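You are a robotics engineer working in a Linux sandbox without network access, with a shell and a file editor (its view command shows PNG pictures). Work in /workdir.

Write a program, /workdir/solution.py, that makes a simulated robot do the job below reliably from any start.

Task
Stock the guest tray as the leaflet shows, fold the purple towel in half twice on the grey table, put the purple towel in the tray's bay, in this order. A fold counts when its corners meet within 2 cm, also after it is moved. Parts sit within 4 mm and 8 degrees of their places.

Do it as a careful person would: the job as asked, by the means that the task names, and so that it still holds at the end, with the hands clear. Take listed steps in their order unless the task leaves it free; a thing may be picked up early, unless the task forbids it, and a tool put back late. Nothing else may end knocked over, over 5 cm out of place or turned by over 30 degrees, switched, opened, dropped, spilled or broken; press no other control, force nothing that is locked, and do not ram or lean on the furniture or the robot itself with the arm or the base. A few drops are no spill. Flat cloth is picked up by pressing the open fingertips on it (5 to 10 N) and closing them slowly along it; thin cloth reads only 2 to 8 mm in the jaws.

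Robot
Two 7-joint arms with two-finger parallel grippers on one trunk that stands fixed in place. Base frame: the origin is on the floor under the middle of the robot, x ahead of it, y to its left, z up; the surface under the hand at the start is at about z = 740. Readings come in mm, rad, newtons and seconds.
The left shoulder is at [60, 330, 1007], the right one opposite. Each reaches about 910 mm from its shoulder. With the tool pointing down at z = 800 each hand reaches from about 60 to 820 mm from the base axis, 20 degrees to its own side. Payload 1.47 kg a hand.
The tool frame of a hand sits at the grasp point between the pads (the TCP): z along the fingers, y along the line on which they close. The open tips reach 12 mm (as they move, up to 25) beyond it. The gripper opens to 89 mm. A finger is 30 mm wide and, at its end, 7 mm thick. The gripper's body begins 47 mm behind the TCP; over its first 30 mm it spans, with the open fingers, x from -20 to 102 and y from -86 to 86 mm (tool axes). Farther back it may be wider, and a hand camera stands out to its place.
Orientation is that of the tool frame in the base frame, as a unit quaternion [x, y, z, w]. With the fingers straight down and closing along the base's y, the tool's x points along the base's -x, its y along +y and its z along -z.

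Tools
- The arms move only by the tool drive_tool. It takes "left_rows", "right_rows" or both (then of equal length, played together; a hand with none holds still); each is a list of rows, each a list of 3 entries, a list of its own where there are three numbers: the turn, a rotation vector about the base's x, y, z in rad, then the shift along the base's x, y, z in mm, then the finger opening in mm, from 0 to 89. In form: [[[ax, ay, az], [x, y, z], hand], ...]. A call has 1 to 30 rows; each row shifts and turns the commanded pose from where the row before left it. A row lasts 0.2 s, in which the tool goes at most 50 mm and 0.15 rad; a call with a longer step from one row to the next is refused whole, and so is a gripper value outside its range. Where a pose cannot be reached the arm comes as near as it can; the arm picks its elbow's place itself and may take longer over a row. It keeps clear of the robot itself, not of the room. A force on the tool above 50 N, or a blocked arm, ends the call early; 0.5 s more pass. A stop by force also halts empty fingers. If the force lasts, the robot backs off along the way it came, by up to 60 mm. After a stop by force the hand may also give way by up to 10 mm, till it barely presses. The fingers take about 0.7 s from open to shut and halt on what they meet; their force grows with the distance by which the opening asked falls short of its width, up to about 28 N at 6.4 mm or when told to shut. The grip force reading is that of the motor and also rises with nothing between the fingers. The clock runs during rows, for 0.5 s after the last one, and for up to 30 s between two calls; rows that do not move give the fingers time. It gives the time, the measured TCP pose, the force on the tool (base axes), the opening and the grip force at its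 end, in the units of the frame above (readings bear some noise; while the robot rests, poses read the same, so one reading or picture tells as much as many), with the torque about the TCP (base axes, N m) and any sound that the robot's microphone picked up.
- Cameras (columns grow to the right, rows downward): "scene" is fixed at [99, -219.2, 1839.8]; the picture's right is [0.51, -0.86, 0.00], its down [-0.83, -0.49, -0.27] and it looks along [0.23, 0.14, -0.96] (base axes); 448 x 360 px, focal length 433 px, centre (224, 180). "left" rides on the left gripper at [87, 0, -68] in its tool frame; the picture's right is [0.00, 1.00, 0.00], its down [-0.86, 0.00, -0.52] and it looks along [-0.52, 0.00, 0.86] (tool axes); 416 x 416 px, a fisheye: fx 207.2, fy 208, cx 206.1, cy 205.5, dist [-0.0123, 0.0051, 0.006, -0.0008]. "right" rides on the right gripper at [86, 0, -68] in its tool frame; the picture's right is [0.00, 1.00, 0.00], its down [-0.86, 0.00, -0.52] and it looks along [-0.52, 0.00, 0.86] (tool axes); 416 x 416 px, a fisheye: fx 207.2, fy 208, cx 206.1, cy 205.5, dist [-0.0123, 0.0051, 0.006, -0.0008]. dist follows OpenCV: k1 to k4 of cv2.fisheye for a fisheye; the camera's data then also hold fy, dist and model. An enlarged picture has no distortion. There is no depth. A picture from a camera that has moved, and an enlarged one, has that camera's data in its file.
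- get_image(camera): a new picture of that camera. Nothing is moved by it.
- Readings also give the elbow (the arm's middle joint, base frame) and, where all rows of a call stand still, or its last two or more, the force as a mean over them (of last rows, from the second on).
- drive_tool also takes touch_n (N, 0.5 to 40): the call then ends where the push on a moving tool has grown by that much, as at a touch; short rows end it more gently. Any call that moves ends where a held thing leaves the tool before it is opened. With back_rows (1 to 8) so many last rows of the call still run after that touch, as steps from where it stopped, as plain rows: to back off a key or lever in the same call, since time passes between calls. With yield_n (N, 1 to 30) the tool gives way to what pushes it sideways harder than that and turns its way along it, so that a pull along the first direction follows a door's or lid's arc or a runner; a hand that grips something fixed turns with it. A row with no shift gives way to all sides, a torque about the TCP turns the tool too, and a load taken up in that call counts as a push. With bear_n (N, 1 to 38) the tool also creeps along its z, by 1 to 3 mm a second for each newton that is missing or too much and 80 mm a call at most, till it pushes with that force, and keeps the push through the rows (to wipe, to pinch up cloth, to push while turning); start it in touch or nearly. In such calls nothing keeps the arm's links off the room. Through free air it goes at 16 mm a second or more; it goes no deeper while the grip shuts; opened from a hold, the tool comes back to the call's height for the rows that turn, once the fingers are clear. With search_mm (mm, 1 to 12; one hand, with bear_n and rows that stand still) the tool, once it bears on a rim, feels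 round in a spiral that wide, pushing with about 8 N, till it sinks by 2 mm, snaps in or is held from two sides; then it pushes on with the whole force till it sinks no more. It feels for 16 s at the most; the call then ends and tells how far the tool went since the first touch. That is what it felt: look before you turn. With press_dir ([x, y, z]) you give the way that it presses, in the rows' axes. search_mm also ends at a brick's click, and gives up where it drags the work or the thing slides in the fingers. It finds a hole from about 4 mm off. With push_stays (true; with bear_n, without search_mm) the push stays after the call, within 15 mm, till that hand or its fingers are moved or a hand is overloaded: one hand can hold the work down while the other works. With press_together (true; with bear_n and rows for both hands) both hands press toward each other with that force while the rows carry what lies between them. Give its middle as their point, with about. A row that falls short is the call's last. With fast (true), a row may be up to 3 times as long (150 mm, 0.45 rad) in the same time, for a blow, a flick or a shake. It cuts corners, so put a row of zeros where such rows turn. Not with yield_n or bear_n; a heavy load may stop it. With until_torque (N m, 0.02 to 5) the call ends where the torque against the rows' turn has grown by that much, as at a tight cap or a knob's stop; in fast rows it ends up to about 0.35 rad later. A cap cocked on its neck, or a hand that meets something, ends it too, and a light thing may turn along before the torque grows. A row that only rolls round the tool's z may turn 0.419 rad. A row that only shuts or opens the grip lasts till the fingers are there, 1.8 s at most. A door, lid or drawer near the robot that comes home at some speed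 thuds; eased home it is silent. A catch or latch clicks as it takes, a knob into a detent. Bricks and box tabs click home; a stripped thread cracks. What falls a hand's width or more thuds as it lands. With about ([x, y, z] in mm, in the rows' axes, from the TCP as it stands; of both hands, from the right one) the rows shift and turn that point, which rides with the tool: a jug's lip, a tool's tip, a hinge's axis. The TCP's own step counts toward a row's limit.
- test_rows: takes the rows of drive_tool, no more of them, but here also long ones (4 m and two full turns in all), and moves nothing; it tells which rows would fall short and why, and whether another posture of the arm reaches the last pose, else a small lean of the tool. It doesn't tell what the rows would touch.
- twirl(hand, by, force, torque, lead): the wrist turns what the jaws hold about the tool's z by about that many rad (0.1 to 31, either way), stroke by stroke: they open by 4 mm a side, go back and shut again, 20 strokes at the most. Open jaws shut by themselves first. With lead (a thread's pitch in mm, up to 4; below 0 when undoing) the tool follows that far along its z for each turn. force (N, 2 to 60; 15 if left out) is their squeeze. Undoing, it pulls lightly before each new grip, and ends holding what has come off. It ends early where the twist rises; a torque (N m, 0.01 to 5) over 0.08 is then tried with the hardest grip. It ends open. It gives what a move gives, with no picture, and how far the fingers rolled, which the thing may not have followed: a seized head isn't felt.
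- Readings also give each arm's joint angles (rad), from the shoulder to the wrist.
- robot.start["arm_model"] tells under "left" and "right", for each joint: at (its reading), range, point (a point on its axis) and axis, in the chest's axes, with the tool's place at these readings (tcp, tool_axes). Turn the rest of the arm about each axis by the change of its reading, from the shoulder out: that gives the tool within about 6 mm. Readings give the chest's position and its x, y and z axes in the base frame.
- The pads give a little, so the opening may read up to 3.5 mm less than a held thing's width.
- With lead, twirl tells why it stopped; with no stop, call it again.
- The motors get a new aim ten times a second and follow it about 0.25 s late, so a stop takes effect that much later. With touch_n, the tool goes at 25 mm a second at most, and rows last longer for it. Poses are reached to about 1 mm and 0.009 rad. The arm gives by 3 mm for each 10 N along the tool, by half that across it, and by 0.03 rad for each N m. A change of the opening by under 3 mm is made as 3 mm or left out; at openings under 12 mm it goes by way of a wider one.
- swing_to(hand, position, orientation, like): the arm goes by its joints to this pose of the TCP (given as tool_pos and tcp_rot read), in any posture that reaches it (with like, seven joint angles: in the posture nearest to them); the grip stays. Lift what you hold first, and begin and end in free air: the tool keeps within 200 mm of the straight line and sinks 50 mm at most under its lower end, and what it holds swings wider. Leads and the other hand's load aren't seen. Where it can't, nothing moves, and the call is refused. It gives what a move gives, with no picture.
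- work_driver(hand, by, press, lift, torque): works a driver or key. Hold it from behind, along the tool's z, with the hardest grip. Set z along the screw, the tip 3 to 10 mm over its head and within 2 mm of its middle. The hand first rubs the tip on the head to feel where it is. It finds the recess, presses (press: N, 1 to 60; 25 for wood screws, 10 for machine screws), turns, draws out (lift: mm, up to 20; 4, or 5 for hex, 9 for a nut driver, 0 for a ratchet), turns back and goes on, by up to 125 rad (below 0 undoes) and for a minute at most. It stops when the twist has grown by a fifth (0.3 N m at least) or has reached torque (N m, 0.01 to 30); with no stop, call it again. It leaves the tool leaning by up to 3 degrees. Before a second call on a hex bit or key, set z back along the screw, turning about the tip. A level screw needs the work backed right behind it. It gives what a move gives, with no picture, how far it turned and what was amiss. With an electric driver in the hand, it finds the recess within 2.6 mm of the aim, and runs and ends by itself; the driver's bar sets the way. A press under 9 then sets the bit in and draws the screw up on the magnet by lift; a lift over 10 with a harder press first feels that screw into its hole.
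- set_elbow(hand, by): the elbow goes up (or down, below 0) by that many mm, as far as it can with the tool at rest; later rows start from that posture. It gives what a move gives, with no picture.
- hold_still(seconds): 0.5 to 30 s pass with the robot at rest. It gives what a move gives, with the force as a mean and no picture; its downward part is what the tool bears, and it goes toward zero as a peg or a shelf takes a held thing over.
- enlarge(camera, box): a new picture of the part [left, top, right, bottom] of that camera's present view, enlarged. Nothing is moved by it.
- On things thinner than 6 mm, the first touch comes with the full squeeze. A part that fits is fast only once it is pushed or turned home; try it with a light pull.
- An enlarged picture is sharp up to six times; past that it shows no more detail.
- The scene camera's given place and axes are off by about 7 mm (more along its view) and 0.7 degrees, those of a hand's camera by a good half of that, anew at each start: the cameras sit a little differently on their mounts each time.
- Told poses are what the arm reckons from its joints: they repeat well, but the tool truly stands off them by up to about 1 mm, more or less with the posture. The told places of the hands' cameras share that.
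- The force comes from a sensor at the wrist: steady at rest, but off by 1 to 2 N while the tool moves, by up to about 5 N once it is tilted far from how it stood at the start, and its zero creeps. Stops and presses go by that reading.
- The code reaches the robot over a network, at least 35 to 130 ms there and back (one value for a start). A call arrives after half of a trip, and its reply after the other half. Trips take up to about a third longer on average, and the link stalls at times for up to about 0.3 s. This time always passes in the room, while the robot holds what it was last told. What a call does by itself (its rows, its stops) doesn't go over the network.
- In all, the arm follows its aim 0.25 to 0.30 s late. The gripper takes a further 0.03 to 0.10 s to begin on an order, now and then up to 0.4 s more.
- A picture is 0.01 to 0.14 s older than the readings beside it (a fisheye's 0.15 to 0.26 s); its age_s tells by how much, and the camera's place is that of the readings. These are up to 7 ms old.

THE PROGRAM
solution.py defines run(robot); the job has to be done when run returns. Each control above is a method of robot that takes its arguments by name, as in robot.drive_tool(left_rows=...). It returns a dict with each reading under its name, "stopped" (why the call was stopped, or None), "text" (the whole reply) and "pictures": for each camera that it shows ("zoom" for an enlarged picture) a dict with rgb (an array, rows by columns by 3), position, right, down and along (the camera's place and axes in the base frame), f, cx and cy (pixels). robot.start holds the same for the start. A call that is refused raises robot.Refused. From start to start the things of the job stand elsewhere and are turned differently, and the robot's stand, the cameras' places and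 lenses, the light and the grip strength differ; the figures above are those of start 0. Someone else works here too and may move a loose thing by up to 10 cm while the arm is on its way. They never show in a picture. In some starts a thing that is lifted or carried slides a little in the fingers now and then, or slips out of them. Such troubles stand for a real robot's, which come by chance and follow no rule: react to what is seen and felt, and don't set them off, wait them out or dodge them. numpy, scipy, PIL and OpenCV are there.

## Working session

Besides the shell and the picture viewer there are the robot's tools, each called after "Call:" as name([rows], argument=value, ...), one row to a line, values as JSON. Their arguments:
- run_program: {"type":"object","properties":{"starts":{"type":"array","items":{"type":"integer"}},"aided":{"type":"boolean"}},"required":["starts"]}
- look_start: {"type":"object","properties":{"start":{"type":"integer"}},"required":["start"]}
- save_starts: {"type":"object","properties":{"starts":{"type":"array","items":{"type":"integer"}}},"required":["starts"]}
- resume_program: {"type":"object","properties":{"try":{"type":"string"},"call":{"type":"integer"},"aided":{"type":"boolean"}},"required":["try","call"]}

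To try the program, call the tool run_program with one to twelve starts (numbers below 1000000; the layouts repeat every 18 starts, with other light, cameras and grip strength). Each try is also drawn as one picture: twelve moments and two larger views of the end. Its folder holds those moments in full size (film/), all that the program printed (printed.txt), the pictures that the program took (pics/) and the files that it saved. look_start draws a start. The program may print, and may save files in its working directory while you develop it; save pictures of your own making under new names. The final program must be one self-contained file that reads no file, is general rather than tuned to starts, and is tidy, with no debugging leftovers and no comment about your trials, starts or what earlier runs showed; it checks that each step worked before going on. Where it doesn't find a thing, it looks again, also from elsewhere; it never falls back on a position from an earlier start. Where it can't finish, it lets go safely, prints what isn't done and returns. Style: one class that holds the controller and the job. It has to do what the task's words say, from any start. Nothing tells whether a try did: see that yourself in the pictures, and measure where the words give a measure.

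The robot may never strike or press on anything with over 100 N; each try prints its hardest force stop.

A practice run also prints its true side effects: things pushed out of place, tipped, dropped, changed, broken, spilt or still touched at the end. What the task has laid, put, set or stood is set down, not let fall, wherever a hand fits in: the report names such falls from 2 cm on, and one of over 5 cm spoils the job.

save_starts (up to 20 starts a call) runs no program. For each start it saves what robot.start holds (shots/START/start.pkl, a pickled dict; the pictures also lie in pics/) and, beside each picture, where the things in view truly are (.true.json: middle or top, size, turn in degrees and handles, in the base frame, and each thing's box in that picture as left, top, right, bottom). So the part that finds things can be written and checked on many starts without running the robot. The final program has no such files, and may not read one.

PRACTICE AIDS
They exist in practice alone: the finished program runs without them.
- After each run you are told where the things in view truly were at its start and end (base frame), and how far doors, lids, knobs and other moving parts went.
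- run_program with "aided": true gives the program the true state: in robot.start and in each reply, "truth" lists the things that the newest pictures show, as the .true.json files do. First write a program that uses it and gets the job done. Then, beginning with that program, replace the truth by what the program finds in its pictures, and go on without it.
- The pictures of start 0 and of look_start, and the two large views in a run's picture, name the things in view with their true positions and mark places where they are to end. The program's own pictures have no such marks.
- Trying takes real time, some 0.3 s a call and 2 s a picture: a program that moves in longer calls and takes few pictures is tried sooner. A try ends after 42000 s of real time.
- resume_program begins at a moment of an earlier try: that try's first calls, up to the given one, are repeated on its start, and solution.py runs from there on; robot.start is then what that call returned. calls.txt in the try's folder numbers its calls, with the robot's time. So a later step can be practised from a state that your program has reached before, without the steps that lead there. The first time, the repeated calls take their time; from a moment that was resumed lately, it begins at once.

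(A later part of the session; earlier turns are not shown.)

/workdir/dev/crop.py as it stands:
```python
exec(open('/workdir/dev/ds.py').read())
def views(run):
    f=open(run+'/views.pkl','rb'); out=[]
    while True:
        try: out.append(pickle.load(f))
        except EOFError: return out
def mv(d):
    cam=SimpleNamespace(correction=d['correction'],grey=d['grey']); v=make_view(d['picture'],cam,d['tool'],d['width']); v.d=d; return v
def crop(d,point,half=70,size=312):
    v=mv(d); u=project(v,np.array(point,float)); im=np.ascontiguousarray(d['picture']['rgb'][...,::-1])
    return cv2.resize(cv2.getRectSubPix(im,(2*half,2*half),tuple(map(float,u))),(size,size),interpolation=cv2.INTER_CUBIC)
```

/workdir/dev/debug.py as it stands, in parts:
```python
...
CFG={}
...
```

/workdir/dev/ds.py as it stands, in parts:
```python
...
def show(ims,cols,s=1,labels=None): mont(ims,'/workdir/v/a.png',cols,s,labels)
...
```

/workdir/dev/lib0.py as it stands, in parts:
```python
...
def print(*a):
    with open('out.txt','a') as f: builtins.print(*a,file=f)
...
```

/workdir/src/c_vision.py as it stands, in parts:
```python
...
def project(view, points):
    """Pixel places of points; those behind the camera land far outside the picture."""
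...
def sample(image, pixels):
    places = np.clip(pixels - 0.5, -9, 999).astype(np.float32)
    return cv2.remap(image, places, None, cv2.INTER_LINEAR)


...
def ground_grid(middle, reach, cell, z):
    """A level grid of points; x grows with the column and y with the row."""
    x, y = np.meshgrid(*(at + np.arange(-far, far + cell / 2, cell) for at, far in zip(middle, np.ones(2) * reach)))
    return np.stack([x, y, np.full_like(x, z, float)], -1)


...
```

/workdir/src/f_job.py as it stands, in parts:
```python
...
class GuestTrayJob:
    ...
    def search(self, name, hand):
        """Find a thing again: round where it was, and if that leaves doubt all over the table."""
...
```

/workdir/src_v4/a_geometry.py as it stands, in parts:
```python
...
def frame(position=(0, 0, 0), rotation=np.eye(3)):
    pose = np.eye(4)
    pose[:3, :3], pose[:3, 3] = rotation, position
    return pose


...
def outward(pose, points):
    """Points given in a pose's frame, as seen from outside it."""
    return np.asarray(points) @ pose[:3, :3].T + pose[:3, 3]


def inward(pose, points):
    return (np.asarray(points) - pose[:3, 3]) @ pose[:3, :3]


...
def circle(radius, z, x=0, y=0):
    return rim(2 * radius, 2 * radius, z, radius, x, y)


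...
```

Call:
run_program(starts=[0,3,8,10,11,1,2,12,13,14,17,35], aided=true)

```text
start 0: the program ran to its end; ended at 187 s after 98 calls; force stops 0; side effects: none; picture: runs/032_start0/film.png
truly, at the start (base frame, mm): bamboo guest tray middle [435.0, -358.0, 752.0], turned 82.0 degrees; white soap dish middle [317.0, 407.0, 758.0], turned -135.0 degrees; bamboo soap rack middle [438.0, 376.0, 753.0], turned -111.0 degrees; orange guest soap middle [297.0, 317.0, 762.0], turned -6.0 degrees; blue tooth mug middle [398.0, 227.0, 790.0], turned -92.0 degrees; green guest bottle middle [308.0, 241.0, 790.0], turned -2.0 degrees; pink guest bottle middle [328.0, 195.0, 790.0], turned 175.0 degrees; yellow guest bottle middle [390.0, 157.0, 790.0], turned -2.0 degrees; purple towel middle [426.0, 20.0, 743.0], its own corners [[256.0, 148.0, 754.0], [248.0, -98.0, 743.0], [592.0, -106.0, 743.0], [603.0, 136.0, 744.0]], 100% lying open; grey table top [645.0, -20.0, 740.0], turned -90.0 degrees; tray's bay top [428.0, -412.0, 747.0], turned 82.0 degrees; guest tray leaflet middle [712.0, -111.0, 873.0], turned -90.0 degrees; toiletries board middle [355.0, 289.0, 744.0], turned -92.0 degrees
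truly, at the end (base frame, mm): bamboo guest tray middle [435.0, -358.0, 752.0], turned 82.0 degrees; white soap dish middle [317.0, 407.0, 758.0], turned -135.0 degrees; bamboo soap rack middle [438.0, 376.0, 753.0], turned -111.0 degrees; orange guest soap middle [297.0, 317.0, 762.0], turned -6.0 degrees; blue tooth mug middle [398.0, 227.0, 790.0], turned -92.0 degrees; green guest bottle middle [308.0, 241.0, 790.0], turned -2.0 degrees; pink guest bottle middle [326.0, 200.0, 790.0], turned 155.0 degrees; yellow guest bottle middle [390.0, 157.0, 790.0], turned -2.0 degrees; purple towel middle [441.0, -428.0, 764.0], its own corners [[492.0, -498.0, 750.0], [506.0, -478.0, 772.0], [503.0, -494.0, 761.0], [499.0, -496.0, 755.0]], 22% lying open; grey table top [645.0, -20.0, 740.0], turned -90.0 degrees; tray's bay top [428.0, -412.0, 747.0], turned 82.0 degrees; toiletries board middle [355.0, 289.0, 744.0], turned -92.0 degrees; guest tray leaflet middle [712.0, -111.0, 873.0], turned -90.0 degrees

start 3: the program ran to its end; ended at 180 s after 98 calls; force stops 0; side effects: none; picture: runs/032_start3/film.png
truly, at the start (base frame, mm): bamboo guest tray middle [410.0, -400.0, 752.0], turned 61.0 degrees; white soap dish middle [412.0, 488.0, 758.0], turned 86.0 degrees; bamboo soap rack middle [403.0, 376.0, 753.0], turned -84.0 degrees; orange guest soap middle [320.0, 336.0, 762.0], turned 154.0 degrees; blue tooth mug middle [410.0, 281.0, 790.0], turned -84.0 degrees; green guest bottle middle [295.0, 434.0, 790.0], turned 158.0 degrees; pink guest bottle middle [343.0, 239.0, 790.0], turned 56.0 degrees; yellow guest bottle middle [440.0, 211.0, 790.0], turned -11.0 degrees; purple towel middle [443.0, 58.0, 744.0], its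 own corners [[267.0, 177.0, 751.0], [273.0, -70.0, 743.0], [614.0, -57.0, 752.0], [612.0, 184.0, 750.0]], 100% lying open; grey table top [645.0, 30.0, 740.0], turned -90.0 degrees; tray's bay top [383.0, -447.0, 747.0], turned 61.0 degrees; toiletries board middle [359.0, 336.0, 744.0], turned -84.0 degrees; guest tray leaflet middle [710.0, -20.0, 873.0], turned -90.0 degrees
truly, at the end (base frame, mm): bamboo guest tray middle [410.0, -400.0, 752.0], turned 61.0 degrees; white soap dish middle [412.0, 488.0, 758.0], turned 86.0 degrees; bamboo soap rack middle [403.0, 376.0, 753.0], turned -84.0 degrees; orange guest soap middle [320.0, 336.0, 762.0], turned 154.0 degrees; blue tooth mug middle [410.0, 281.0, 790.0], turned -84.0 degrees; green guest bottle middle [295.0, 434.0, 790.0], turned 158.0 degrees; pink guest bottle middle [343.0, 239.0, 790.0], turned 56.0 degrees; yellow guest bottle middle [440.0, 211.0, 790.0], turned -11.0 degrees; purple towel middle [382.0, -461.0, 764.0], its own corners [[407.0, -547.0, 750.0], [442.0, -528.0, 773.0], [441.0, -534.0, 754.0], [407.0, -515.0, 755.0]], 25% lying open; grey table top [645.0, 30.0, 740.0], turned -90.0 degrees; tray's bay top [383.0, -447.0, 747.0], turned 61.0 degrees; toiletries board middle [359.0, 336.0, 744.0], turned -84.0 degrees

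start 8: the program ran to its end; ended at 179 s after 100 calls; force stops 0; side effects: none; picture: runs/032_start8/film.png
truly, at the start (base frame, mm): bamboo guest tray middle [472.0, -346.0, 752.0], turned 112.0 degrees; white soap dish middle [387.0, 452.0, 758.0], turned -107.0 degrees; bamboo soap rack middle [448.0, 345.0, 753.0], turned -90.0 degrees; orange guest soap middle [307.0, 332.0, 760.0], turned -1.0 degrees; blue tooth mug middle [445.0, 250.0, 790.0], turned -90.0 degrees; green guest bottle middle [531.0, 173.0, 754.0], turned 92.0 degrees; pink guest bottle middle [362.0, 268.0, 790.0], turned -133.0 degrees; yellow guest bottle middle [440.0, 180.0, 790.0], turned 0.0 degrees; purple towel middle [499.0, -6.0, 744.0], its own corners [[326.0, 119.0, 743.0], [325.0, -129.0, 743.0], [665.0, -127.0, 754.0], [668.0, 114.0, 760.0]], 100% lying open; grey table top [695.0, -20.0, 740.0], turned -90.0 degrees; tray's bay top [492.0, -397.0, 747.0], turned 112.0 degrees; toiletries board middle [400.0, 310.0, 744.0], turned -90.0 degrees; guest tray leaflet middle [760.0, -70.0, 873.0], turned -90.0 degrees
truly, at the end (base frame, mm): bamboo guest tray middle [472.0, -346.0, 752.0], turned 112.0 degrees; white soap dish middle [387.0, 452.0, 758.0], turned -107.0 degrees; bamboo soap rack middle [448.0, 345.0, 753.0], turned -90.0 degrees; orange guest soap middle [307.0, 332.0, 760.0], turned -1.0 degrees; blue tooth mug middle [445.0, 250.0, 790.0], turned -90.0 degrees; green guest bottle middle [531.0, 173.0, 754.0], turned 92.0 degrees; pink guest bottle middle [362.0, 268.0, 790.0], turned -133.0 degrees; yellow guest bottle middle [440.0, 180.0, 790.0], turned 0.0 degrees; purple towel middle [511.0, -402.0, 763.0], its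 own corners [[599.0, -439.0, 750.0], [585.0, -430.0, 772.0], [601.0, -441.0, 761.0], [599.0, -442.0, 755.0]], 24% lying open; grey table top [695.0, -20.0, 740.0], turned -90.0 degrees; tray's bay top [492.0, -397.0, 747.0], turned 112.0 degrees; toiletries board middle [400.0, 310.0, 744.0], turned -90.0 degrees; guest tray leaflet middle [760.0, -70.0, 873.0], turned -90.0 degrees

start 10: the program ran to its end; ended at 181 s after 100 calls; force stops 0; side effects: none; picture: runs/032_start10/film.png
truly, at the start (base frame, mm): bamboo guest tray middle [416.0, -436.0, 752.0], turned 75.0 degrees; white soap dish middle [344.0, 412.0, 758.0], turned -80.0 degrees; bamboo soap rack middle [437.0, 260.0, 750.0], turned -82.0 degrees; orange guest soap middle [324.0, 309.0, 762.0], turned -34.0 degrees; blue tooth mug middle [384.0, 145.0, 790.0], turned -79.0 degrees; green guest bottle middle [327.0, 207.0, 790.0], turned 3.0 degrees; pink guest bottle middle [409.0, 363.0, 790.0], turned -84.0 degrees; yellow guest bottle middle [288.0, 143.0, 790.0], turned 59.0 degrees; purple towel middle [436.0, -33.0, 744.0], its own corners [[269.0, 100.0, 743.0], [257.0, -147.0, 743.0], [598.0, -162.0, 749.0], [613.0, 79.0, 756.0]], 100% lying open; grey table top [645.0, -70.0, 740.0], turned -90.0 degrees; tray's bay top [402.0, -489.0, 747.0], turned 75.0 degrees; guest tray leaflet middle [695.0, -173.0, 873.0], turned -90.0 degrees; toiletries board middle [350.0, 260.0, 744.0], turned -90.0 degrees
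truly, at the end (base frame, mm): bamboo guest tray middle [416.0, -436.0, 752.0], turned 75.0 degrees; white soap dish middle [344.0, 412.0, 758.0], turned -80.0 degrees; bamboo soap rack middle [437.0, 260.0, 750.0], turned -82.0 degrees; orange guest soap middle [324.0, 309.0, 762.0], turned -34.0 degrees; blue tooth mug middle [384.0, 145.0, 790.0], turned -79.0 degrees; green guest bottle middle [327.0, 207.0, 790.0], turned 3.0 degrees; pink guest bottle middle [409.0, 363.0, 790.0], turned -84.0 degrees; yellow guest bottle middle [289.0, 144.0, 790.0], turned 65.0 degrees; purple towel middle [408.0, -501.0, 764.0], its own corners [[452.0, -578.0, 750.0], [456.0, -571.0, 771.0], [452.0, -588.0, 762.0], [446.0, -583.0, 754.0]], 24% lying open; grey table top [645.0, -70.0, 740.0], turned -90.0 degrees; tray's bay top [402.0, -489.0, 747.0], turned 75.0 degrees; toiletries board middle [350.0, 260.0, 744.0], turned -90.0 degrees; guest tray leaflet middle [699.0, -173.0, 873.0], turned -91.0 degrees

start 11: the program ran to its end; ended at 183 s after 100 calls; force stops 0; side effects: none; picture: runs/032_start11/film.png
truly, at the start (base frame, mm): bamboo guest tray middle [435.0, -423.0, 752.0], turned 92.0 degrees; white soap dish middle [287.0, 382.0, 758.0], turned -88.0 degrees; bamboo soap rack middle [407.0, 295.0, 753.0], turned -86.0 degrees; orange guest soap middle [314.0, 279.0, 762.0], turned 4.0 degrees; blue tooth mug middle [409.0, 200.0, 790.0], turned -86.0 degrees; green guest bottle middle [235.0, 162.0, 754.0], turned -81.0 degrees; pink guest bottle middle [345.0, 157.0, 790.0], turned 177.0 degrees; yellow guest bottle middle [435.0, 383.0, 790.0], turned -37.0 degrees; purple towel middle [452.0, -45.0, 744.0],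 its own corners [[276.0, 76.0, 743.0], [282.0, -172.0, 743.0], [618.0, -161.0, 760.0], [618.0, 80.0, 760.0]], 100% lying open; grey table top [645.0, -70.0, 740.0], turned -90.0 degrees; tray's bay top [437.0, -478.0, 747.0], turned 92.0 degrees; toiletries board middle [361.0, 257.0, 744.0], turned -86.0 degrees; guest tray leaflet middle [710.0, -120.0, 873.0], turned -90.0 degrees
truly, at the end (base frame, mm): bamboo guest tray middle [435.0, -423.0, 752.0], turned 92.0 degrees; white soap dish middle [287.0, 382.0, 758.0], turned -88.0 degrees; bamboo soap rack middle [407.0, 295.0, 753.0], turned -86.0 degrees; orange guest soap middle [314.0, 279.0, 762.0], turned 4.0 degrees; blue tooth mug middle [409.0, 200.0, 790.0], turned -86.0 degrees; green guest bottle middle [235.0, 162.0, 754.0], turned -81.0 degrees; pink guest bottle middle [345.0, 157.0, 790.0], turned 177.0 degrees; yellow guest bottle middle [435.0, 383.0, 790.0], turned -37.0 degrees; purple towel middle [448.0, -487.0, 763.0], its own corners [[524.0, -527.0, 750.0], [518.0, -541.0, 770.0], [525.0, -551.0, 757.0], [523.0, -537.0, 754.0]], 24% lying open; grey table top [645.0, -70.0, 740.0], turned -90.0 degrees; tray's bay top [437.0, -478.0, 747.0], turned 92.0 degrees; toiletries board middle [361.0, 257.0, 744.0], turned -86.0 degrees; guest tray leaflet middle [710.0, -120.0, 873.0], turned -90.0 degrees

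start 1: the program ran to its end; ended at 190 s after 98 calls; force stops 0; side effects: none; picture: runs/032_start1/film.png
truly, at the start (base frame, mm): bamboo guest tray middle [473.0, -526.0, 752.0], turned 17.0 degrees; white soap dish middle [354.0, 349.0, 758.0], turned 50.0 degrees; bamboo soap rack middle [444.0, 246.0, 753.0], turned -93.0 degrees; orange guest soap middle [375.0, 219.0, 762.0], turned -3.0 degrees; blue tooth mug middle [401.0, 135.0, 790.0], turned -139.0 degrees; green guest bottle middle [319.0, 114.0, 790.0], turned 174.0 degrees; pink guest bottle middle [359.0, 66.0, 790.0], turned 172.0 degrees; yellow guest bottle middle [480.0, 401.0, 754.0], turned -3.0 degrees; purple towel middle [492.0, -101.0, 743.0], its own corners [[322.0, 28.0, 743.0], [315.0, -220.0, 743.0], [658.0, -226.0, 743.0], [666.0, 15.0, 756.0]], 100% lying open; grey table top [695.0, -120.0, 740.0], turned -90.0 degrees; tray's bay top [421.0, -542.0, 747.0], turned 17.0 degrees; toiletries board middle [395.0, 214.0, 744.0], turned -93.0 degrees; guest tray leaflet middle [760.0, -170.0, 873.0], turned -90.0 degrees
truly, at the end (base frame, mm): bamboo guest tray middle [473.0, -526.0, 752.0], turned 17.0 degrees; white soap dish middle [354.0, 349.0, 758.0], turned 50.0 degrees; bamboo soap rack middle [444.0, 246.0, 753.0], turned -93.0 degrees; orange guest soap middle [375.0, 219.0, 762.0], turned -3.0 degrees; blue tooth mug middle [401.0, 135.0, 790.0], turned -139.0 degrees; green guest bottle middle [319.0, 114.0, 790.0], turned 174.0 degrees; pink guest bottle middle [358.0, 116.0, 790.0], turned 170.0 degrees; yellow guest bottle middle [480.0, 401.0, 754.0], turned -3.0 degrees; purple towel middle [414.0, -566.0, 765.0], its own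 corners [[372.0, -642.0, 750.0], [391.0, -645.0, 772.0], [381.0, -649.0, 760.0], [374.0, -641.0, 756.0]], 22% lying open; grey table top [695.0, -120.0, 740.0], turned -90.0 degrees; tray's bay top [421.0, -542.0, 747.0], turned 17.0 degrees; toiletries board middle [395.0, 214.0, 744.0], turned -93.0 degrees

start 2: the program ran to its end; ended at 157 s after 90 calls; force stops 0; side effects: none; picture: runs/032_start2/film.png
truly, at the start (base frame, mm): bamboo guest tray middle [414.0, -373.0, 752.0], turned 180.0 degrees; white soap dish middle [302.0, 369.0, 758.0], turned 134.0 degrees; bamboo soap rack middle [401.0, 270.0, 753.0], turned -91.0 degrees; orange guest soap middle [308.0, 262.0, 762.0], turned -1.0 degrees; blue tooth mug middle [412.0, 176.0, 790.0], turned -144.0 degrees; green guest bottle middle [282.0, 205.0, 790.0], turned -107.0 degrees; pink guest bottle middle [285.0, 107.0, 790.0], turned 176.0 degrees; yellow guest bottle middle [333.0, 108.0, 790.0], turned 13.0 degrees; purple towel middle [410.0, -89.0, 743.0], its own corners [[235.0, 36.0, 743.0], [236.0, -212.0, 743.0], [579.0, -209.0, 743.0], [584.0, 32.0, 744.0]], 100% lying open; grey table top [645.0, -70.0, 740.0], turned -90.0 degrees; tray's bay top [468.0, -374.0, 747.0], turned 180.0 degrees; toiletries board middle [353.0, 236.0, 744.0], turned -91.0 degrees; guest tray leaflet middle [712.0, -99.0, 873.0], turned -90.0 degrees
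truly, at the end (base frame, mm): bamboo guest tray middle [414.0, -373.0, 752.0], turned 180.0 degrees; white soap dish middle [302.0, 369.0, 758.0], turned 134.0 degrees; bamboo soap rack middle [401.0, 270.0, 753.0], turned -91.0 degrees; orange guest soap middle [308.0, 262.0, 762.0], turned -1.0 degrees; blue tooth mug middle [412.0, 176.0, 790.0], turned -144.0 degrees; green guest bottle middle [282.0, 205.0, 790.0], turned -107.0 degrees; pink guest bottle middle [285.0, 107.0, 790.0], turned 176.0 degrees; yellow guest bottle middle [333.0, 108.0, 790.0], turned 13.0 degrees; purple towel middle [480.0, -358.0, 764.0], its own corners [[538.0, -298.0, 750.0], [531.0, -291.0, 763.0], [545.0, -279.0, 750.0], [524.0, -311.0, 755.0]], 24% lying open; grey table top [645.0, -70.0, 740.0], turned -90.0 degrees; tray's bay top [468.0, -374.0, 747.0], turned 180.0 degrees; toiletries board middle [353.0, 236.0, 744.0], turned -91.0 degrees; guest tray leaflet middle [712.0, -99.0, 873.0], turned -90.0 degrees

start 12: the program ran to its end; ended at 170 s after 98 calls; force stops 0; side effects: none; picture: runs/032_start12/film.png
truly, at the start (base frame, mm): bamboo guest tray middle [409.0, -391.0, 752.0], turned -85.0 degrees; white soap dish middle [305.0, 396.0, 758.0], turned 70.0 degrees; bamboo soap rack middle [406.0, 278.0, 753.0], turned -92.0 degrees; orange guest soap middle [279.0, 142.0, 762.0], turned -169.0 degrees; blue tooth mug middle [399.0, 184.0, 790.0], turned -92.0 degrees; green guest bottle middle [279.0, 231.0, 790.0], turned -77.0 degrees; pink guest bottle middle [361.0, 118.0, 790.0], turned 56.0 degrees; yellow guest bottle middle [410.0, 435.0, 754.0], turned -5.0 degrees; purple towel middle [439.0, -49.0, 743.0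], its own corners [[266.0, 75.0, 743.0], [266.0, -173.0, 743.0], [608.0, -169.0, 743.0], [612.0, 72.0, 749.0]], 100% lying open; grey table top [645.0, -70.0, 740.0], turned -90.0 degrees; tray's bay top [404.0, -337.0, 747.0], turned -85.0 degrees; toiletries board middle [357.0, 245.0, 744.0], turned -92.0 degrees; guest tray leaflet middle [710.0, -120.0, 873.0], turned -90.0 degrees
truly, at the end (base frame, mm): bamboo guest tray middle [409.0, -391.0, 752.0], turned -85.0 degrees; white soap dish middle [305.0, 396.0, 758.0], turned 70.0 degrees; bamboo soap rack middle [406.0, 278.0, 753.0], turned -92.0 degrees; orange guest soap middle [279.0, 142.0, 762.0], turned -169.0 degrees; blue tooth mug middle [399.0, 184.0, 790.0], turned -92.0 degrees; green guest bottle middle [279.0, 231.0, 790.0], turned -77.0 degrees; pink guest bottle middle [361.0, 118.0, 790.0], turned 56.0 degrees; yellow guest bottle middle [410.0, 435.0, 754.0], turned -5.0 degrees; purple towel middle [390.0, -321.0, 763.0], its own corners [[305.0, -289.0, 750.0], [325.0, -267.0, 773.0], [323.0, -262.0, 750.0], [316.0, -270.0, 754.0]], 24% lying open; grey table top [645.0, -70.0, 740.0], turned -90.0 degrees; tray's bay top [404.0, -337.0, 747.0], turned -85.0 degrees; toiletries board middle [357.0, 245.0, 744.0], turned -92.0 degrees; guest tray leaflet middle [710.0, -120.0, 873.0], turned -90.0 degrees

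start 13: the program ran to its end; ended at 188 s after 100 calls; force stops 0; side effects: none; picture: runs/032_start13/film.png
truly, at the start (base frame, mm): bamboo guest tray middle [399.0, -321.0, 752.0], turned 96.0 degrees; white soap dish middle [332.0, 475.0, 758.0], turned 3.0 degrees; bamboo soap rack middle [429.0, 415.0, 753.0], turned -178.0 degrees; orange guest soap middle [266.0, 397.0, 761.0], turned 0.0 degrees; blue tooth mug middle [406.0, 307.0, 790.0], turned -87.0 degrees; green guest bottle middle [488.0, 526.0, 754.0], turned 99.0 degrees; pink guest bottle middle [326.0, 275.0, 790.0], turned 137.0 degrees; yellow guest bottle middle [289.0, 220.0, 790.0], turned 34.0 degrees; purple towel middle [451.0, 50.0, 744.0], its own corners [[276.0, 173.0, 743.0], [279.0, -75.0, 743.0], [617.0, -68.0, 757.0], [618.0, 173.0, 760.0]], 100% lying open; grey table top [645.0, 30.0, 740.0], turned -90.0 degrees; tray's bay top [405.0, -375.0, 747.0], turned 96.0 degrees; toiletries board middle [358.0, 364.0, 744.0], turned -87.0 degrees; guest tray leaflet middle [710.0, -20.0, 873.0], turned -90.0 degrees
truly, at the end (base frame, mm): bamboo guest tray middle [399.0, -321.0, 752.0], turned 96.0 degrees; white soap dish middle [332.0, 475.0, 758.0], turned 3.0 degrees; bamboo soap rack middle [429.0, 415.0, 753.0], turned -179.0 degrees; orange guest soap middle [266.0, 397.0, 761.0], turned 0.0 degrees; blue tooth mug middle [406.0, 307.0, 790.0], turned -87.0 degrees; green guest bottle middle [488.0, 526.0, 754.0], turned 99.0 degrees; pink guest bottle middle [326.0, 275.0, 790.0], turned 137.0 degrees; yellow guest bottle middle [290.0, 221.0, 790.0], turned 41.0 degrees; purple towel middle [413.0, -373.0, 764.0], its own corners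 [[478.0, -429.0, 750.0], [485.0, -416.0, 772.0], [484.0, -432.0, 761.0], [476.0, -432.0, 755.0]], 22% lying open; grey table top [645.0, 30.0, 740.0], turned -90.0 degrees; tray's bay top [405.0, -375.0, 747.0], turned 96.0 degrees; toiletries board middle [358.0, 364.0, 744.0], turned -87.0 degrees; guest tray leaflet middle [710.0, -20.0, 873.0], turned -90.0 degrees

start 14: the program ran to its end; ended at 175 s after 96 calls; force stops 0; side effects: none; picture: runs/032_start14/film.png
truly, at the start (base frame, mm): bamboo guest tray middle [429.0, -344.0, 752.0], turned -104.0 degrees; white soap dish middle [301.0, 403.0, 758.0], turned -65.0 degrees; bamboo soap rack middle [439.0, 322.0, 750.0], turned -93.0 degrees; orange guest soap middle [351.0, 281.0, 762.0], turned 32.0 degrees; blue tooth mug middle [395.0, 200.0, 790.0], turned -90.0 degrees; green guest bottle middle [335.0, 204.0, 790.0], turned -14.0 degrees; pink guest bottle middle [381.0, 125.0, 790.0], turned -70.0 degrees; yellow guest bottle middle [482.0, 122.0, 754.0], turned 90.0 degrees; purple towel middle [438.0, -35.0, 743.0], its own corners [[271.0, 98.0, 743.0], [259.0, -150.0, 743.0], [602.0, -163.0, 743.0], [616.0, 77.0, 753.0]], 100% lying open; grey table top [645.0, -70.0, 740.0], turned -90.0 degrees; tray's bay top [442.0, -291.0, 747.0], turned -104.0 degrees; toiletries board middle [350.0, 260.0, 744.0], turned -90.0 degrees; guest tray leaflet middle [711.0, -104.0, 873.0], turned -90.0 degrees
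truly, at the end (base frame, mm): bamboo guest tray middle [429.0, -344.0, 752.0], turned -104.0 degrees; white soap dish middle [301.0, 403.0, 758.0], turned -65.0 degrees; bamboo soap rack middle [439.0, 322.0, 750.0], turned -93.0 degrees; orange guest soap middle [351.0, 281.0, 762.0], turned 32.0 degrees; blue tooth mug middle [395.0, 200.0, 790.0], turned -90.0 degrees; green guest bottle middle [335.0, 204.0, 790.0], turned -14.0 degrees; pink guest bottle middle [381.0, 125.0, 790.0], turned -70.0 degrees; yellow guest bottle middle [482.0, 122.0, 754.0], turned 90.0 degrees; purple towel middle [437.0, -279.0, 763.0], its own corners [[369.0, -221.0, 750.0], [383.0, -212.0, 770.0], [377.0, -205.0, 757.0], [382.0, -205.0, 751.0]], 24% lying open; grey table top [645.0, -70.0, 740.0], turned -90.0 degrees; tray's bay top [442.0, -291.0, 747.0], turned -104.0 degrees; toiletries board middle [350.0, 260.0, 744.0], turned -90.0 degrees; guest tray leaflet middle [711.0, -104.0, 873.0], turned -90.0 degrees

start 17: the program ran to its end; ended at 187 s after 100 calls; force stops 0; side effects: none; picture: runs/032_start17/film.png
truly, at the start (base frame, mm): bamboo guest tray middle [460.0, -461.0, 752.0], turned 6.0 degrees; white soap dish middle [328.0, 403.0, 758.0], turned 161.0 degrees; bamboo soap rack middle [476.0, 386.0, 753.0], turned 23.0 degrees; orange guest soap middle [392.0, 319.0, 762.0], turned 168.0 degrees; blue tooth mug middle [471.0, 238.0, 790.0], turned -79.0 degrees; green guest bottle middle [473.0, 168.0, 790.0], turned -174.0 degrees; pink guest bottle middle [319.0, 116.0, 754.0], turned 102.0 degrees; yellow guest bottle middle [413.0, 167.0, 790.0], turned 47.0 degrees; purple towel middle [490.0, -85.0, 743.0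], its own corners [[314.0, 37.0, 743.0], [318.0, -211.0, 743.0], [660.0, -202.0, 744.0], [661.0, 38.0, 748.0]], 100% lying open; grey table top [695.0, -70.0, 740.0], turned -90.0 degrees; tray's bay top [406.0, -466.0, 747.0], turned 6.0 degrees; toiletries board middle [416.0, 288.0, 744.0], turned -79.0 degrees; guest tray leaflet middle [760.0, -120.0, 873.0], turned -90.0 degrees
truly, at the end (base frame, mm): bamboo guest tray middle [460.0, -461.0, 752.0], turned 6.0 degrees; white soap dish middle [328.0, 403.0, 758.0], turned 161.0 degrees; bamboo soap rack middle [476.0, 386.0, 753.0], turned 23.0 degrees; orange guest soap middle [392.0, 319.0, 762.0], turned 168.0 degrees; blue tooth mug middle [471.0, 238.0, 790.0], turned -79.0 degrees; green guest bottle middle [473.0, 168.0, 790.0], turned -174.0 degrees; pink guest bottle middle [319.0, 116.0, 754.0], turned 102.0 degrees; yellow guest bottle middle [413.0, 167.0, 790.0], turned 47.0 degrees; purple towel middle [397.0, -488.0, 763.0], its own corners [[345.0, -569.0, 750.0], [354.0, -554.0, 772.0], [338.0, -570.0, 760.0], [338.0, -565.0, 755.0]], 25% lying open; grey table top [695.0, -70.0, 740.0], turned -90.0 degrees; tray's bay top [406.0, -466.0, 747.0], turned 6.0 degrees; toiletries board middle [416.0, 288.0, 744.0], turned -79.0 degrees

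start 35: the program ran to its end; ended at 192 s after 100 calls; force stops 0; side effects: none; picture: runs/032_start35/film.png
truly, at the start (base frame, mm): bamboo guest tray middle [460.0, -461.0, 752.0], turned 6.0 degrees; white soap dish middle [328.0, 403.0, 758.0], turned 161.0 degrees; bamboo soap rack middle [476.0, 386.0, 753.0], turned 23.0 degrees; orange guest soap middle [392.0, 319.0, 762.0], turned 168.0 degrees; blue tooth mug middle [471.0, 238.0, 790.0], turned -79.0 degrees; green guest bottle middle [473.0, 168.0, 790.0], turned -174.0 degrees; pink guest bottle middle [319.0, 116.0, 754.0], turned 102.0 degrees; yellow guest bottle middle [413.0, 167.0, 790.0], turned 47.0 degrees; purple towel middle [490.0, -85.0, 743.0], its own corners [[314.0, 37.0, 743.0], [318.0, -211.0, 743.0], [660.0, -202.0, 744.0], [661.0, 38.0, 748.0]], 100% lying open; grey table top [695.0, -70.0, 740.0], turned -90.0 degrees; tray's bay top [406.0, -466.0, 747.0], turned 6.0 degrees; toiletries board middle [416.0, 288.0, 744.0], turned -79.0 degrees; guest tray leaflet middle [760.0, -120.0, 873.0], turned -90.0 degrees
truly, at the end (base frame, mm): bamboo guest tray middle [460.0, -461.0, 752.0], turned 6.0 degrees; white soap dish middle [328.0, 403.0, 758.0], turned 161.0 degrees; bamboo soap rack middle [476.0, 386.0, 753.0], turned 23.0 degrees; orange guest soap middle [392.0, 319.0, 762.0], turned 168.0 degrees; blue tooth mug middle [471.0, 238.0, 790.0], turned -79.0 degrees; green guest bottle middle [473.0, 168.0, 790.0], turned -174.0 degrees; pink guest bottle middle [319.0, 116.0, 754.0], turned 102.0 degrees; yellow guest bottle middle [413.0, 167.0, 790.0], turned 47.0 degrees; purple towel middle [388.0, -490.0, 764.0], its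 own corners [[340.0, -569.0, 750.0], [345.0, -553.0, 771.0], [335.0, -571.0, 760.0], [334.0, -567.0, 755.0]], 23% lying open; grey table top [695.0, -70.0, 740.0], turned -90.0 degrees; tray's bay top [406.0, -466.0, 747.0], turned 6.0 degrees; toiletries board middle [416.0, 288.0, 744.0], turned -79.0 degrees
```

```bash
cd /workdir; cat > sm.py <<'E'
import sys,re,glob,numpy as np
def c(s): return re.sub(r'\s+',' ',re.sub(r', *',',',s)).strip()
for d in sorted(glob.glob('/workdir/runs/%s_start*'%sys.argv[1]),key=lambda d:open(d+'/out.txt').readline()):
    L=open(d+'/out.txt').read().split('\n'); cfg=re.sub(r"'way': \(\(.*?\)\)|'pats': \(\(.*?\)\)|'(towel|watch)': 1|[' {}]|CFG|carry:",'',L[0]).strip(',')
    st=lambda l:c(re.search(r'(  0,  0,.*) top (\d+) SPREAD (\d+)',l).expand(r'\1 t\2 S\3'))[4:]
    f2=[l for l in L if 'SPREAD' in l and 'BAY' not in l and ' pic' in l]; out='%3s %s | F2 %s'%(d.split('start')[1],cfg.replace('carry:',''),st(f2[0]) if f2 else '-')
    lay=[l for l in L if ' lay ' in l]
    if lay:
        n=np.array(re.findall(r'-?\d+',lay[0].split('mid')[0])[1:],float).reshape(5,3); out+=' | hang %s'%','.join('%.0f'%x for x in np.linalg.norm(n[1:]-n[0],axis=1))
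    for k in('LAID','PATTED','FINAL'):
        l=[l for l in L if l.startswith(k)]
        if l and 'SPREAD' in l[0] and (k!='FINAL' or not any(x.startswith('PATTED') for x in L)): out+=' | %s %s'%(k[0],st(l[0]))
    b=[l for l in L if 'BAY' in l]
    if b: out+=' '+c(b[-1].split('BAY')[1]).replace('.','').replace('[ ','[')
    out+=''.join(' !!'+l.strip()[22:80] for l in L if 'TROUBLE' in l)
    print(out)
E
python3 sm.py 032 | sed 's/reach://; s/lean://; s/carry://'; for s in 2 3 12; do grep PEEK runs/032_start$s/out.txt | head -3 | sed 's/  */ /g'; done
```

```text
 13 64,0.25 | F2 3 3,2,8 -5,3,13 -7,-15,27 t39 S21 | hang 86,77,74,56 | L 10 0,3,15 -6,2,21 -4,-13,32 t61 S17 | P 10 1,3,15 -6,2,21 -6,-13,32 t51 S18 mid [-54 -9 24] c0 [-117 -67 10] turn -10
  0 64,0.25 | F2 3 5,6,8 1,5,14 0,-5,28 t35 S13 | hang 92,82,78,64 | L 10 -6,-4,15 -9,-6,21 -9,-22,31 t55 S24 | P 10 -6,-3,15 -9,-6,21 -9,-22,32 t52 S24 mid [-70 -15 24] c0 [-132 -75 10] turn -4
  1 64,0.25 | F2 3 0,7,9 -1,6,14 0,-5,27 t34 S12 | hang 113,84,76,59 | L 10 3,-7,16 -4,-14,21 -1,-27,31 t66 S27 | P 10 0,-2,16 -8,-7,20 -6,-18,32 t51 S19 mid [-67 -21 25] c0 [-130 -81 10] turn -6
  2 64,0.33 | F2 3 0,10,7 1,32,4 11,21,23 t44 S33 | hang 98,78,90,67 | L 10 12,-12,16 -16,2,10 -5,-11,26 t57 S33 | P 10 14,-12,15 -19,5,10 -6,-7,23 t50 S38 mid [-66 -15 24] c0 [-124 -75 10] turn -5
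 14 64,0.33 | F2 3 1,10,7 4,15,11 7,8,26 t34 S16 | hang 74,80,76,65 | L 10 9,18,11 5,16,17 13,11,31 t57 S21 | P 10 8,18,11 3,17,17 11,12,30 t48 S21 mid [-65 -8 23] c0 [-105 -88 10] turn 0
  3 64,0.33 | F2 3 7,12,8 -11,-10,11 -6,-13,28 t35 S30 | hang 110,87,61,51 | L 11 12,-29,15 -25,-32,16 -23,-38,34 t54 S45 | P 10 12,-29,15 -25,-25,14 -24,-31,33 t46 S40 mid [-68 -5 24] c0 [-131 -69 10] turn 6
 12 70,0.25 | F2 3 1,10,7 8,34,9 14,21,23 t39 S35 | hang 73,73,84,65 | L 10 10,18,15 15,26,10 22,22,33 t57 S32 | P 10 11,18,14 18,26,10 20,21,33 t57 S32 mid [-71 -12 23] c0 [-110 -94 10] turn -4
 17 70,0.25 | F2 3 2,10,7 4,13,14 5,3,27 t35 S14 | hang 87,86,84,56 | L 10 4,6,15 0,5,20 16,-10,32 t57 S23 | P 10 4,6,15 0,7,20 14,-9,32 t50 S23 mid [-67 -20 23] c0 [-128 -96 10] turn -5
  8 70,0.25 | F2 3 -3,6,9 -5,3,15 -1,-8,28 t35 S15 | hang 81,80,76,53 | L 10 1,3,15 -2,3,21 12,-12,32 t53 S22 | P 10 0,2,15 -1,2,21 11,-11,32 t47 S19 mid [-66 -15 23] c0 [-133 -83 10] turn -10
 35 70,0.33 | F2 3 2,7,8 0,10,13 3,0,27 t35 S11 | hang 80,82,82,57 | L 10 1,5,15 -2,7,20 16,-4,32 t58 S23 | P 10 2,5,15 -1,5,20 15,-5,31 t47 S21 mid [-73 -22 24] c0 [-129 -96 10] turn -4
 10 70,0.33 | F2 3 0,4,9 -4,9,17 -5,-8,27 t37 S18 | hang 76,75,73,54 | L 10 3,7,14 -5,8,22 0,-8,31 t51 S17 | P 10 3,7,14 -4,9,22 0,-8,31 t48 S17 mid [-64 -8 24] c0 [-127 -71 10] turn -11
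 11 70,0.33 | F2 3 0,7,8 0,22,10 3,17,24 t33 S23 | hang 63,66,74,62 | L 10 0,10,14 -1,25,17 5,13,31 t57 S25 | P 10 1,9,14 0,24,17 6,13,30 t52 S24 mid [-66 -10 23] c0 [-109 -85 10] turn -2
 PEEK pinched w 8.4 tips 5 -80 4 | -69 108 3 | -70 118 13 | -50-116 24 | -39-115 5 | mid [15. -4. 7.] top 32
 PEEK turned w 8.0 tips 1 74 27 | -69 108 3 | -70 118 9 | -70 65 44 | -53 46 28 | mid [12. 59. 16.] top 56
 PEEK free w68.4 tips 0 100 110 | -70 108 3 | -71 118 7 | -69 141 4 | -59 130 23 | mid [14. 69. 13.] top 44
 PEEK pinched w 8.3 tips 8 -81 6 | -71 121 3 | -64 134 11 | -68-105 35 | -50-122 3 | mid [10. 5. 8.] top 41
 PEEK turned w 6.7 tips 2 73 26 | -72 121 3 | -64 134 11 | -82 100 40 | -66 52 50 | mid [ 8. 60. 16.] top 57
 PEEK free w68.0 tips 2 102 111 | -72 121 3 | -64 134 8 | -83 110 11 | -78 107 28 | mid [ 8. 63. 13.] top 35
 PEEK pinched w 8.7 tips 8 -79 5 | -75 109 3 | -73 120 12 | -46-115 26 | -34-116 7 | mid [13. -2. 7.] top 30
 PEEK turned w 8.1 tips 0 73 27 | -75 109 3 | -72 119 9 | -70 67 46 | -52 44 28 | mid [10. 59. 16.] top 53
 PEEK free w68.0 tips 1 100 110 | -75 109 3 | -73 119 7 | -66 143 9 | -61 130 23 | mid [12. 69. 13.] top 39
```

```bash
cd /workdir && cat > dev/t20.py <<'E'
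exec(open('/workdir/dev/crop.py').read())
import re
def top(d,pose,z=20,mid=(0,62),reach=(110,100),cell=0.7,gain=420):
    v=mv(d); g=ground_grid(mid,reach,cell,z); im=sample(v.rgb,project(v,outward(pose,g)))
    im=np.clip(im*gain,0,255).astype('u1')[...,::-1].copy()
    for c,col in zip(inward(pose,d['truth']['purple towel']['own_corners']),((0,0,255),(0,255,255),(0,255,0),(255,255,0))):
        cv2.circle(im,(int((c[0]-mid[0]+reach[0])/cell),int((c[1]-mid[1]+reach[1])/cell)),2,col,-1)
    return im
if __name__=='__main__':
    ims=[]; lab=[]
    for s in sys.argv[2:]:
        run='runs/%s_start%s'%(sys.argv[1],s); L=open(run+'/out.txt').read().split('\n'); D=views(run)
        b=[int(re.search(r'pic(\d+)',l).group(1)) for l in L if 'SPREAD' in l and ' pic' in l][0]
        pose=D[b-2]['things']['towel']; pose=pose if abs(inward(pose,D[b]['truth']['purple towel']['centre'])[1]-62)<30 else pose@frame((0,-62,0))
        ims.append(top(D[b-1],pose)); lab.append(s)
    show(ims,4,1,lab)
E
OMP_NUM_THREADS=1 python3 dev/t20.py 032 2 12 11 14 35 0 13 3
```

```text
(no output)
```

View /workdir/v/a.png

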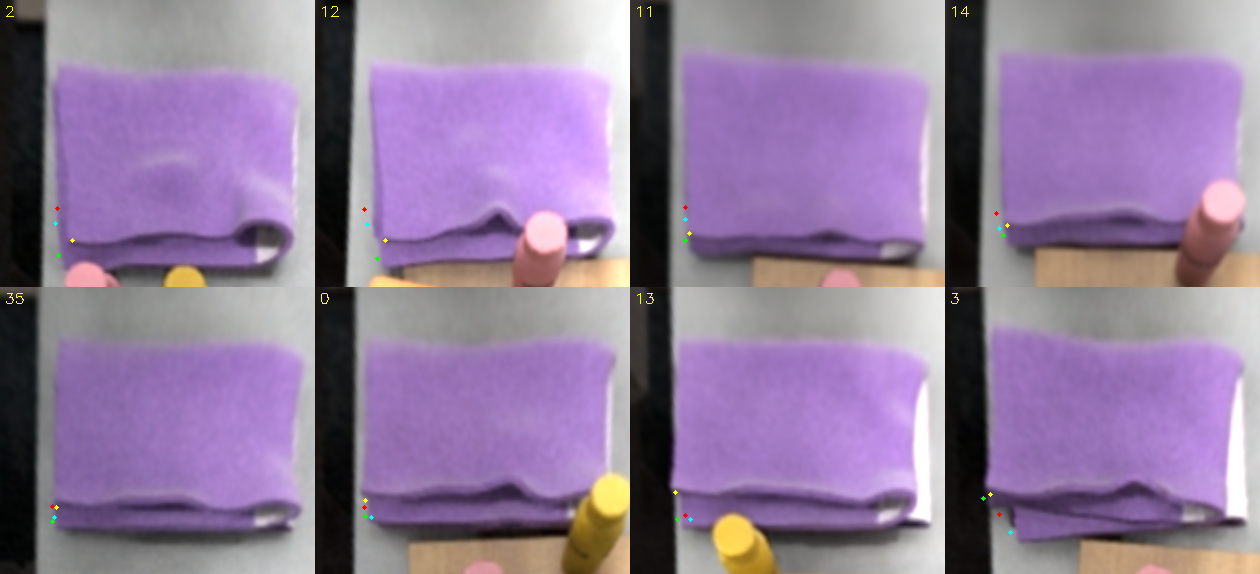

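```bash
cd /workdir && ls && wc -l src/* && cat src/e_cloth.py
```

```text
__pycache__
b1.py
build.sh
cv.sh
dev
exp1.py
last.sh
lg.sh
mk.py
mont.py
pics
runs
shots
show.sh
sm.py
solution.py
src
src_v1
src_v2
src_v3
src_v4
start0
v
  140 src/a_geometry.py
   67 src/b_models.py
  197 src/c_vision.py
  289 src/d_find.py
  224 src/d_plan.py
   48 src/e_cloth.py
  620 src/f_job.py
 1585 total


# The room that the hands need between the flat towel and other things.
TOWEL_ROOM = {"board": 12, "tray": 30, "leaflet": 30}
# How high the towel may lie, by its number of layers.
THICKNESS = {1: 9, 2: 17, 4: 32}
# Steps toward its open edge and upward that lift the folded towel without dragging it.
LIFTING = ((16, 27), (34, 55), (44, 120))
FOLD = dict(reach=48, lean=0.1, short=49, height=30, back=0.3, rise=70, open=68, floor=14, s=75, ahead=-3)
CARRY = dict(pats=((-34, -55), (-34, -15)), low=31, bear=7, s=31, reach=64, lean=0.25, last=0.15, open=60,
             way=((-152, -10, 140, 0.55), (-152, -10, 82, 0.55), (-118, -20, 72, 0.45), (-88, -32, 55, 0.3), (-63, -45, 35, 0.2), (-47, -54, 23, 0.15)))


def towel_lack(pose, things, brink):
    """How much room the flat towel lacks at a pose, for the fingers at its edges and the cameras beside it."""
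    length, width, _ = 2 * SHAPES["towel"].half
    edges = outward(pose, along(rim(length, width, 4), 20)[0])
    cameras = outward(pose, ground_grid((0, 0), (length / 2 - 13, width / 2 + 87), 20, 70).reshape(-1, 3))
    lacks = [brink + 2 - edges[:, 0], 5 - gaps(cameras, things)]
    lacks += [TOWEL_ROOM.get(thing.name, 30) - gaps(edges, [thing]) for thing in things]
    return np.linalg.norm(np.maximum(np.concatenate(lacks), 0), 4)


def towel_spot(towel, things, brink):
    """Where the flat towel should lie to be folded, or None if it lies well enough."""
    sides = [thing for thing in things if thing.name != "leaflet"]
    spot = min((frame((brink + 6 + towel.shape.half[0], y, TABLE)) for y in range(-300, 300, 4)),
               key=lambda pose: towel_lack(pose, sides, brink) + abs((pose - towel.pose)[1, 3]) / 40)
    return spot if towel_lack(towel.pose, things, brink) > towel_lack(spot, things, brink) + 7 else None


def pinching(tip, direction, side, lean, opening=0):
    """The tool pose that has a fingertip at a point, the other finger being behind it along a direction.

    The fingers lean into that direction, and the camera stands out to its left (side 1) or right (-1).
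    """
    tool = pointing_down(tip, heading(direction) + side * np.pi / 2, np.cross(direction, UP) * lean)
    return shifted(backed(tool, fingertip(opening)), -opening / 2 * (direction * np.cos(lean) + UP * np.sin(lean)))


def laying(tray, side):
    """Tool poses that draw the hanging towel over the tray's outer wall, which combs its layers out straight."""
    return [pinching(outward(tray.pose, tip), tray.pose[:3, :3] @ turn(UP * -yaw) @ [-1, 0, 0], side, CARRY["last"])
            for *tip, yaw in CARRY["way"]]


def at_height(point, height):
    return np.array([*point[:2], TABLE + height])
```

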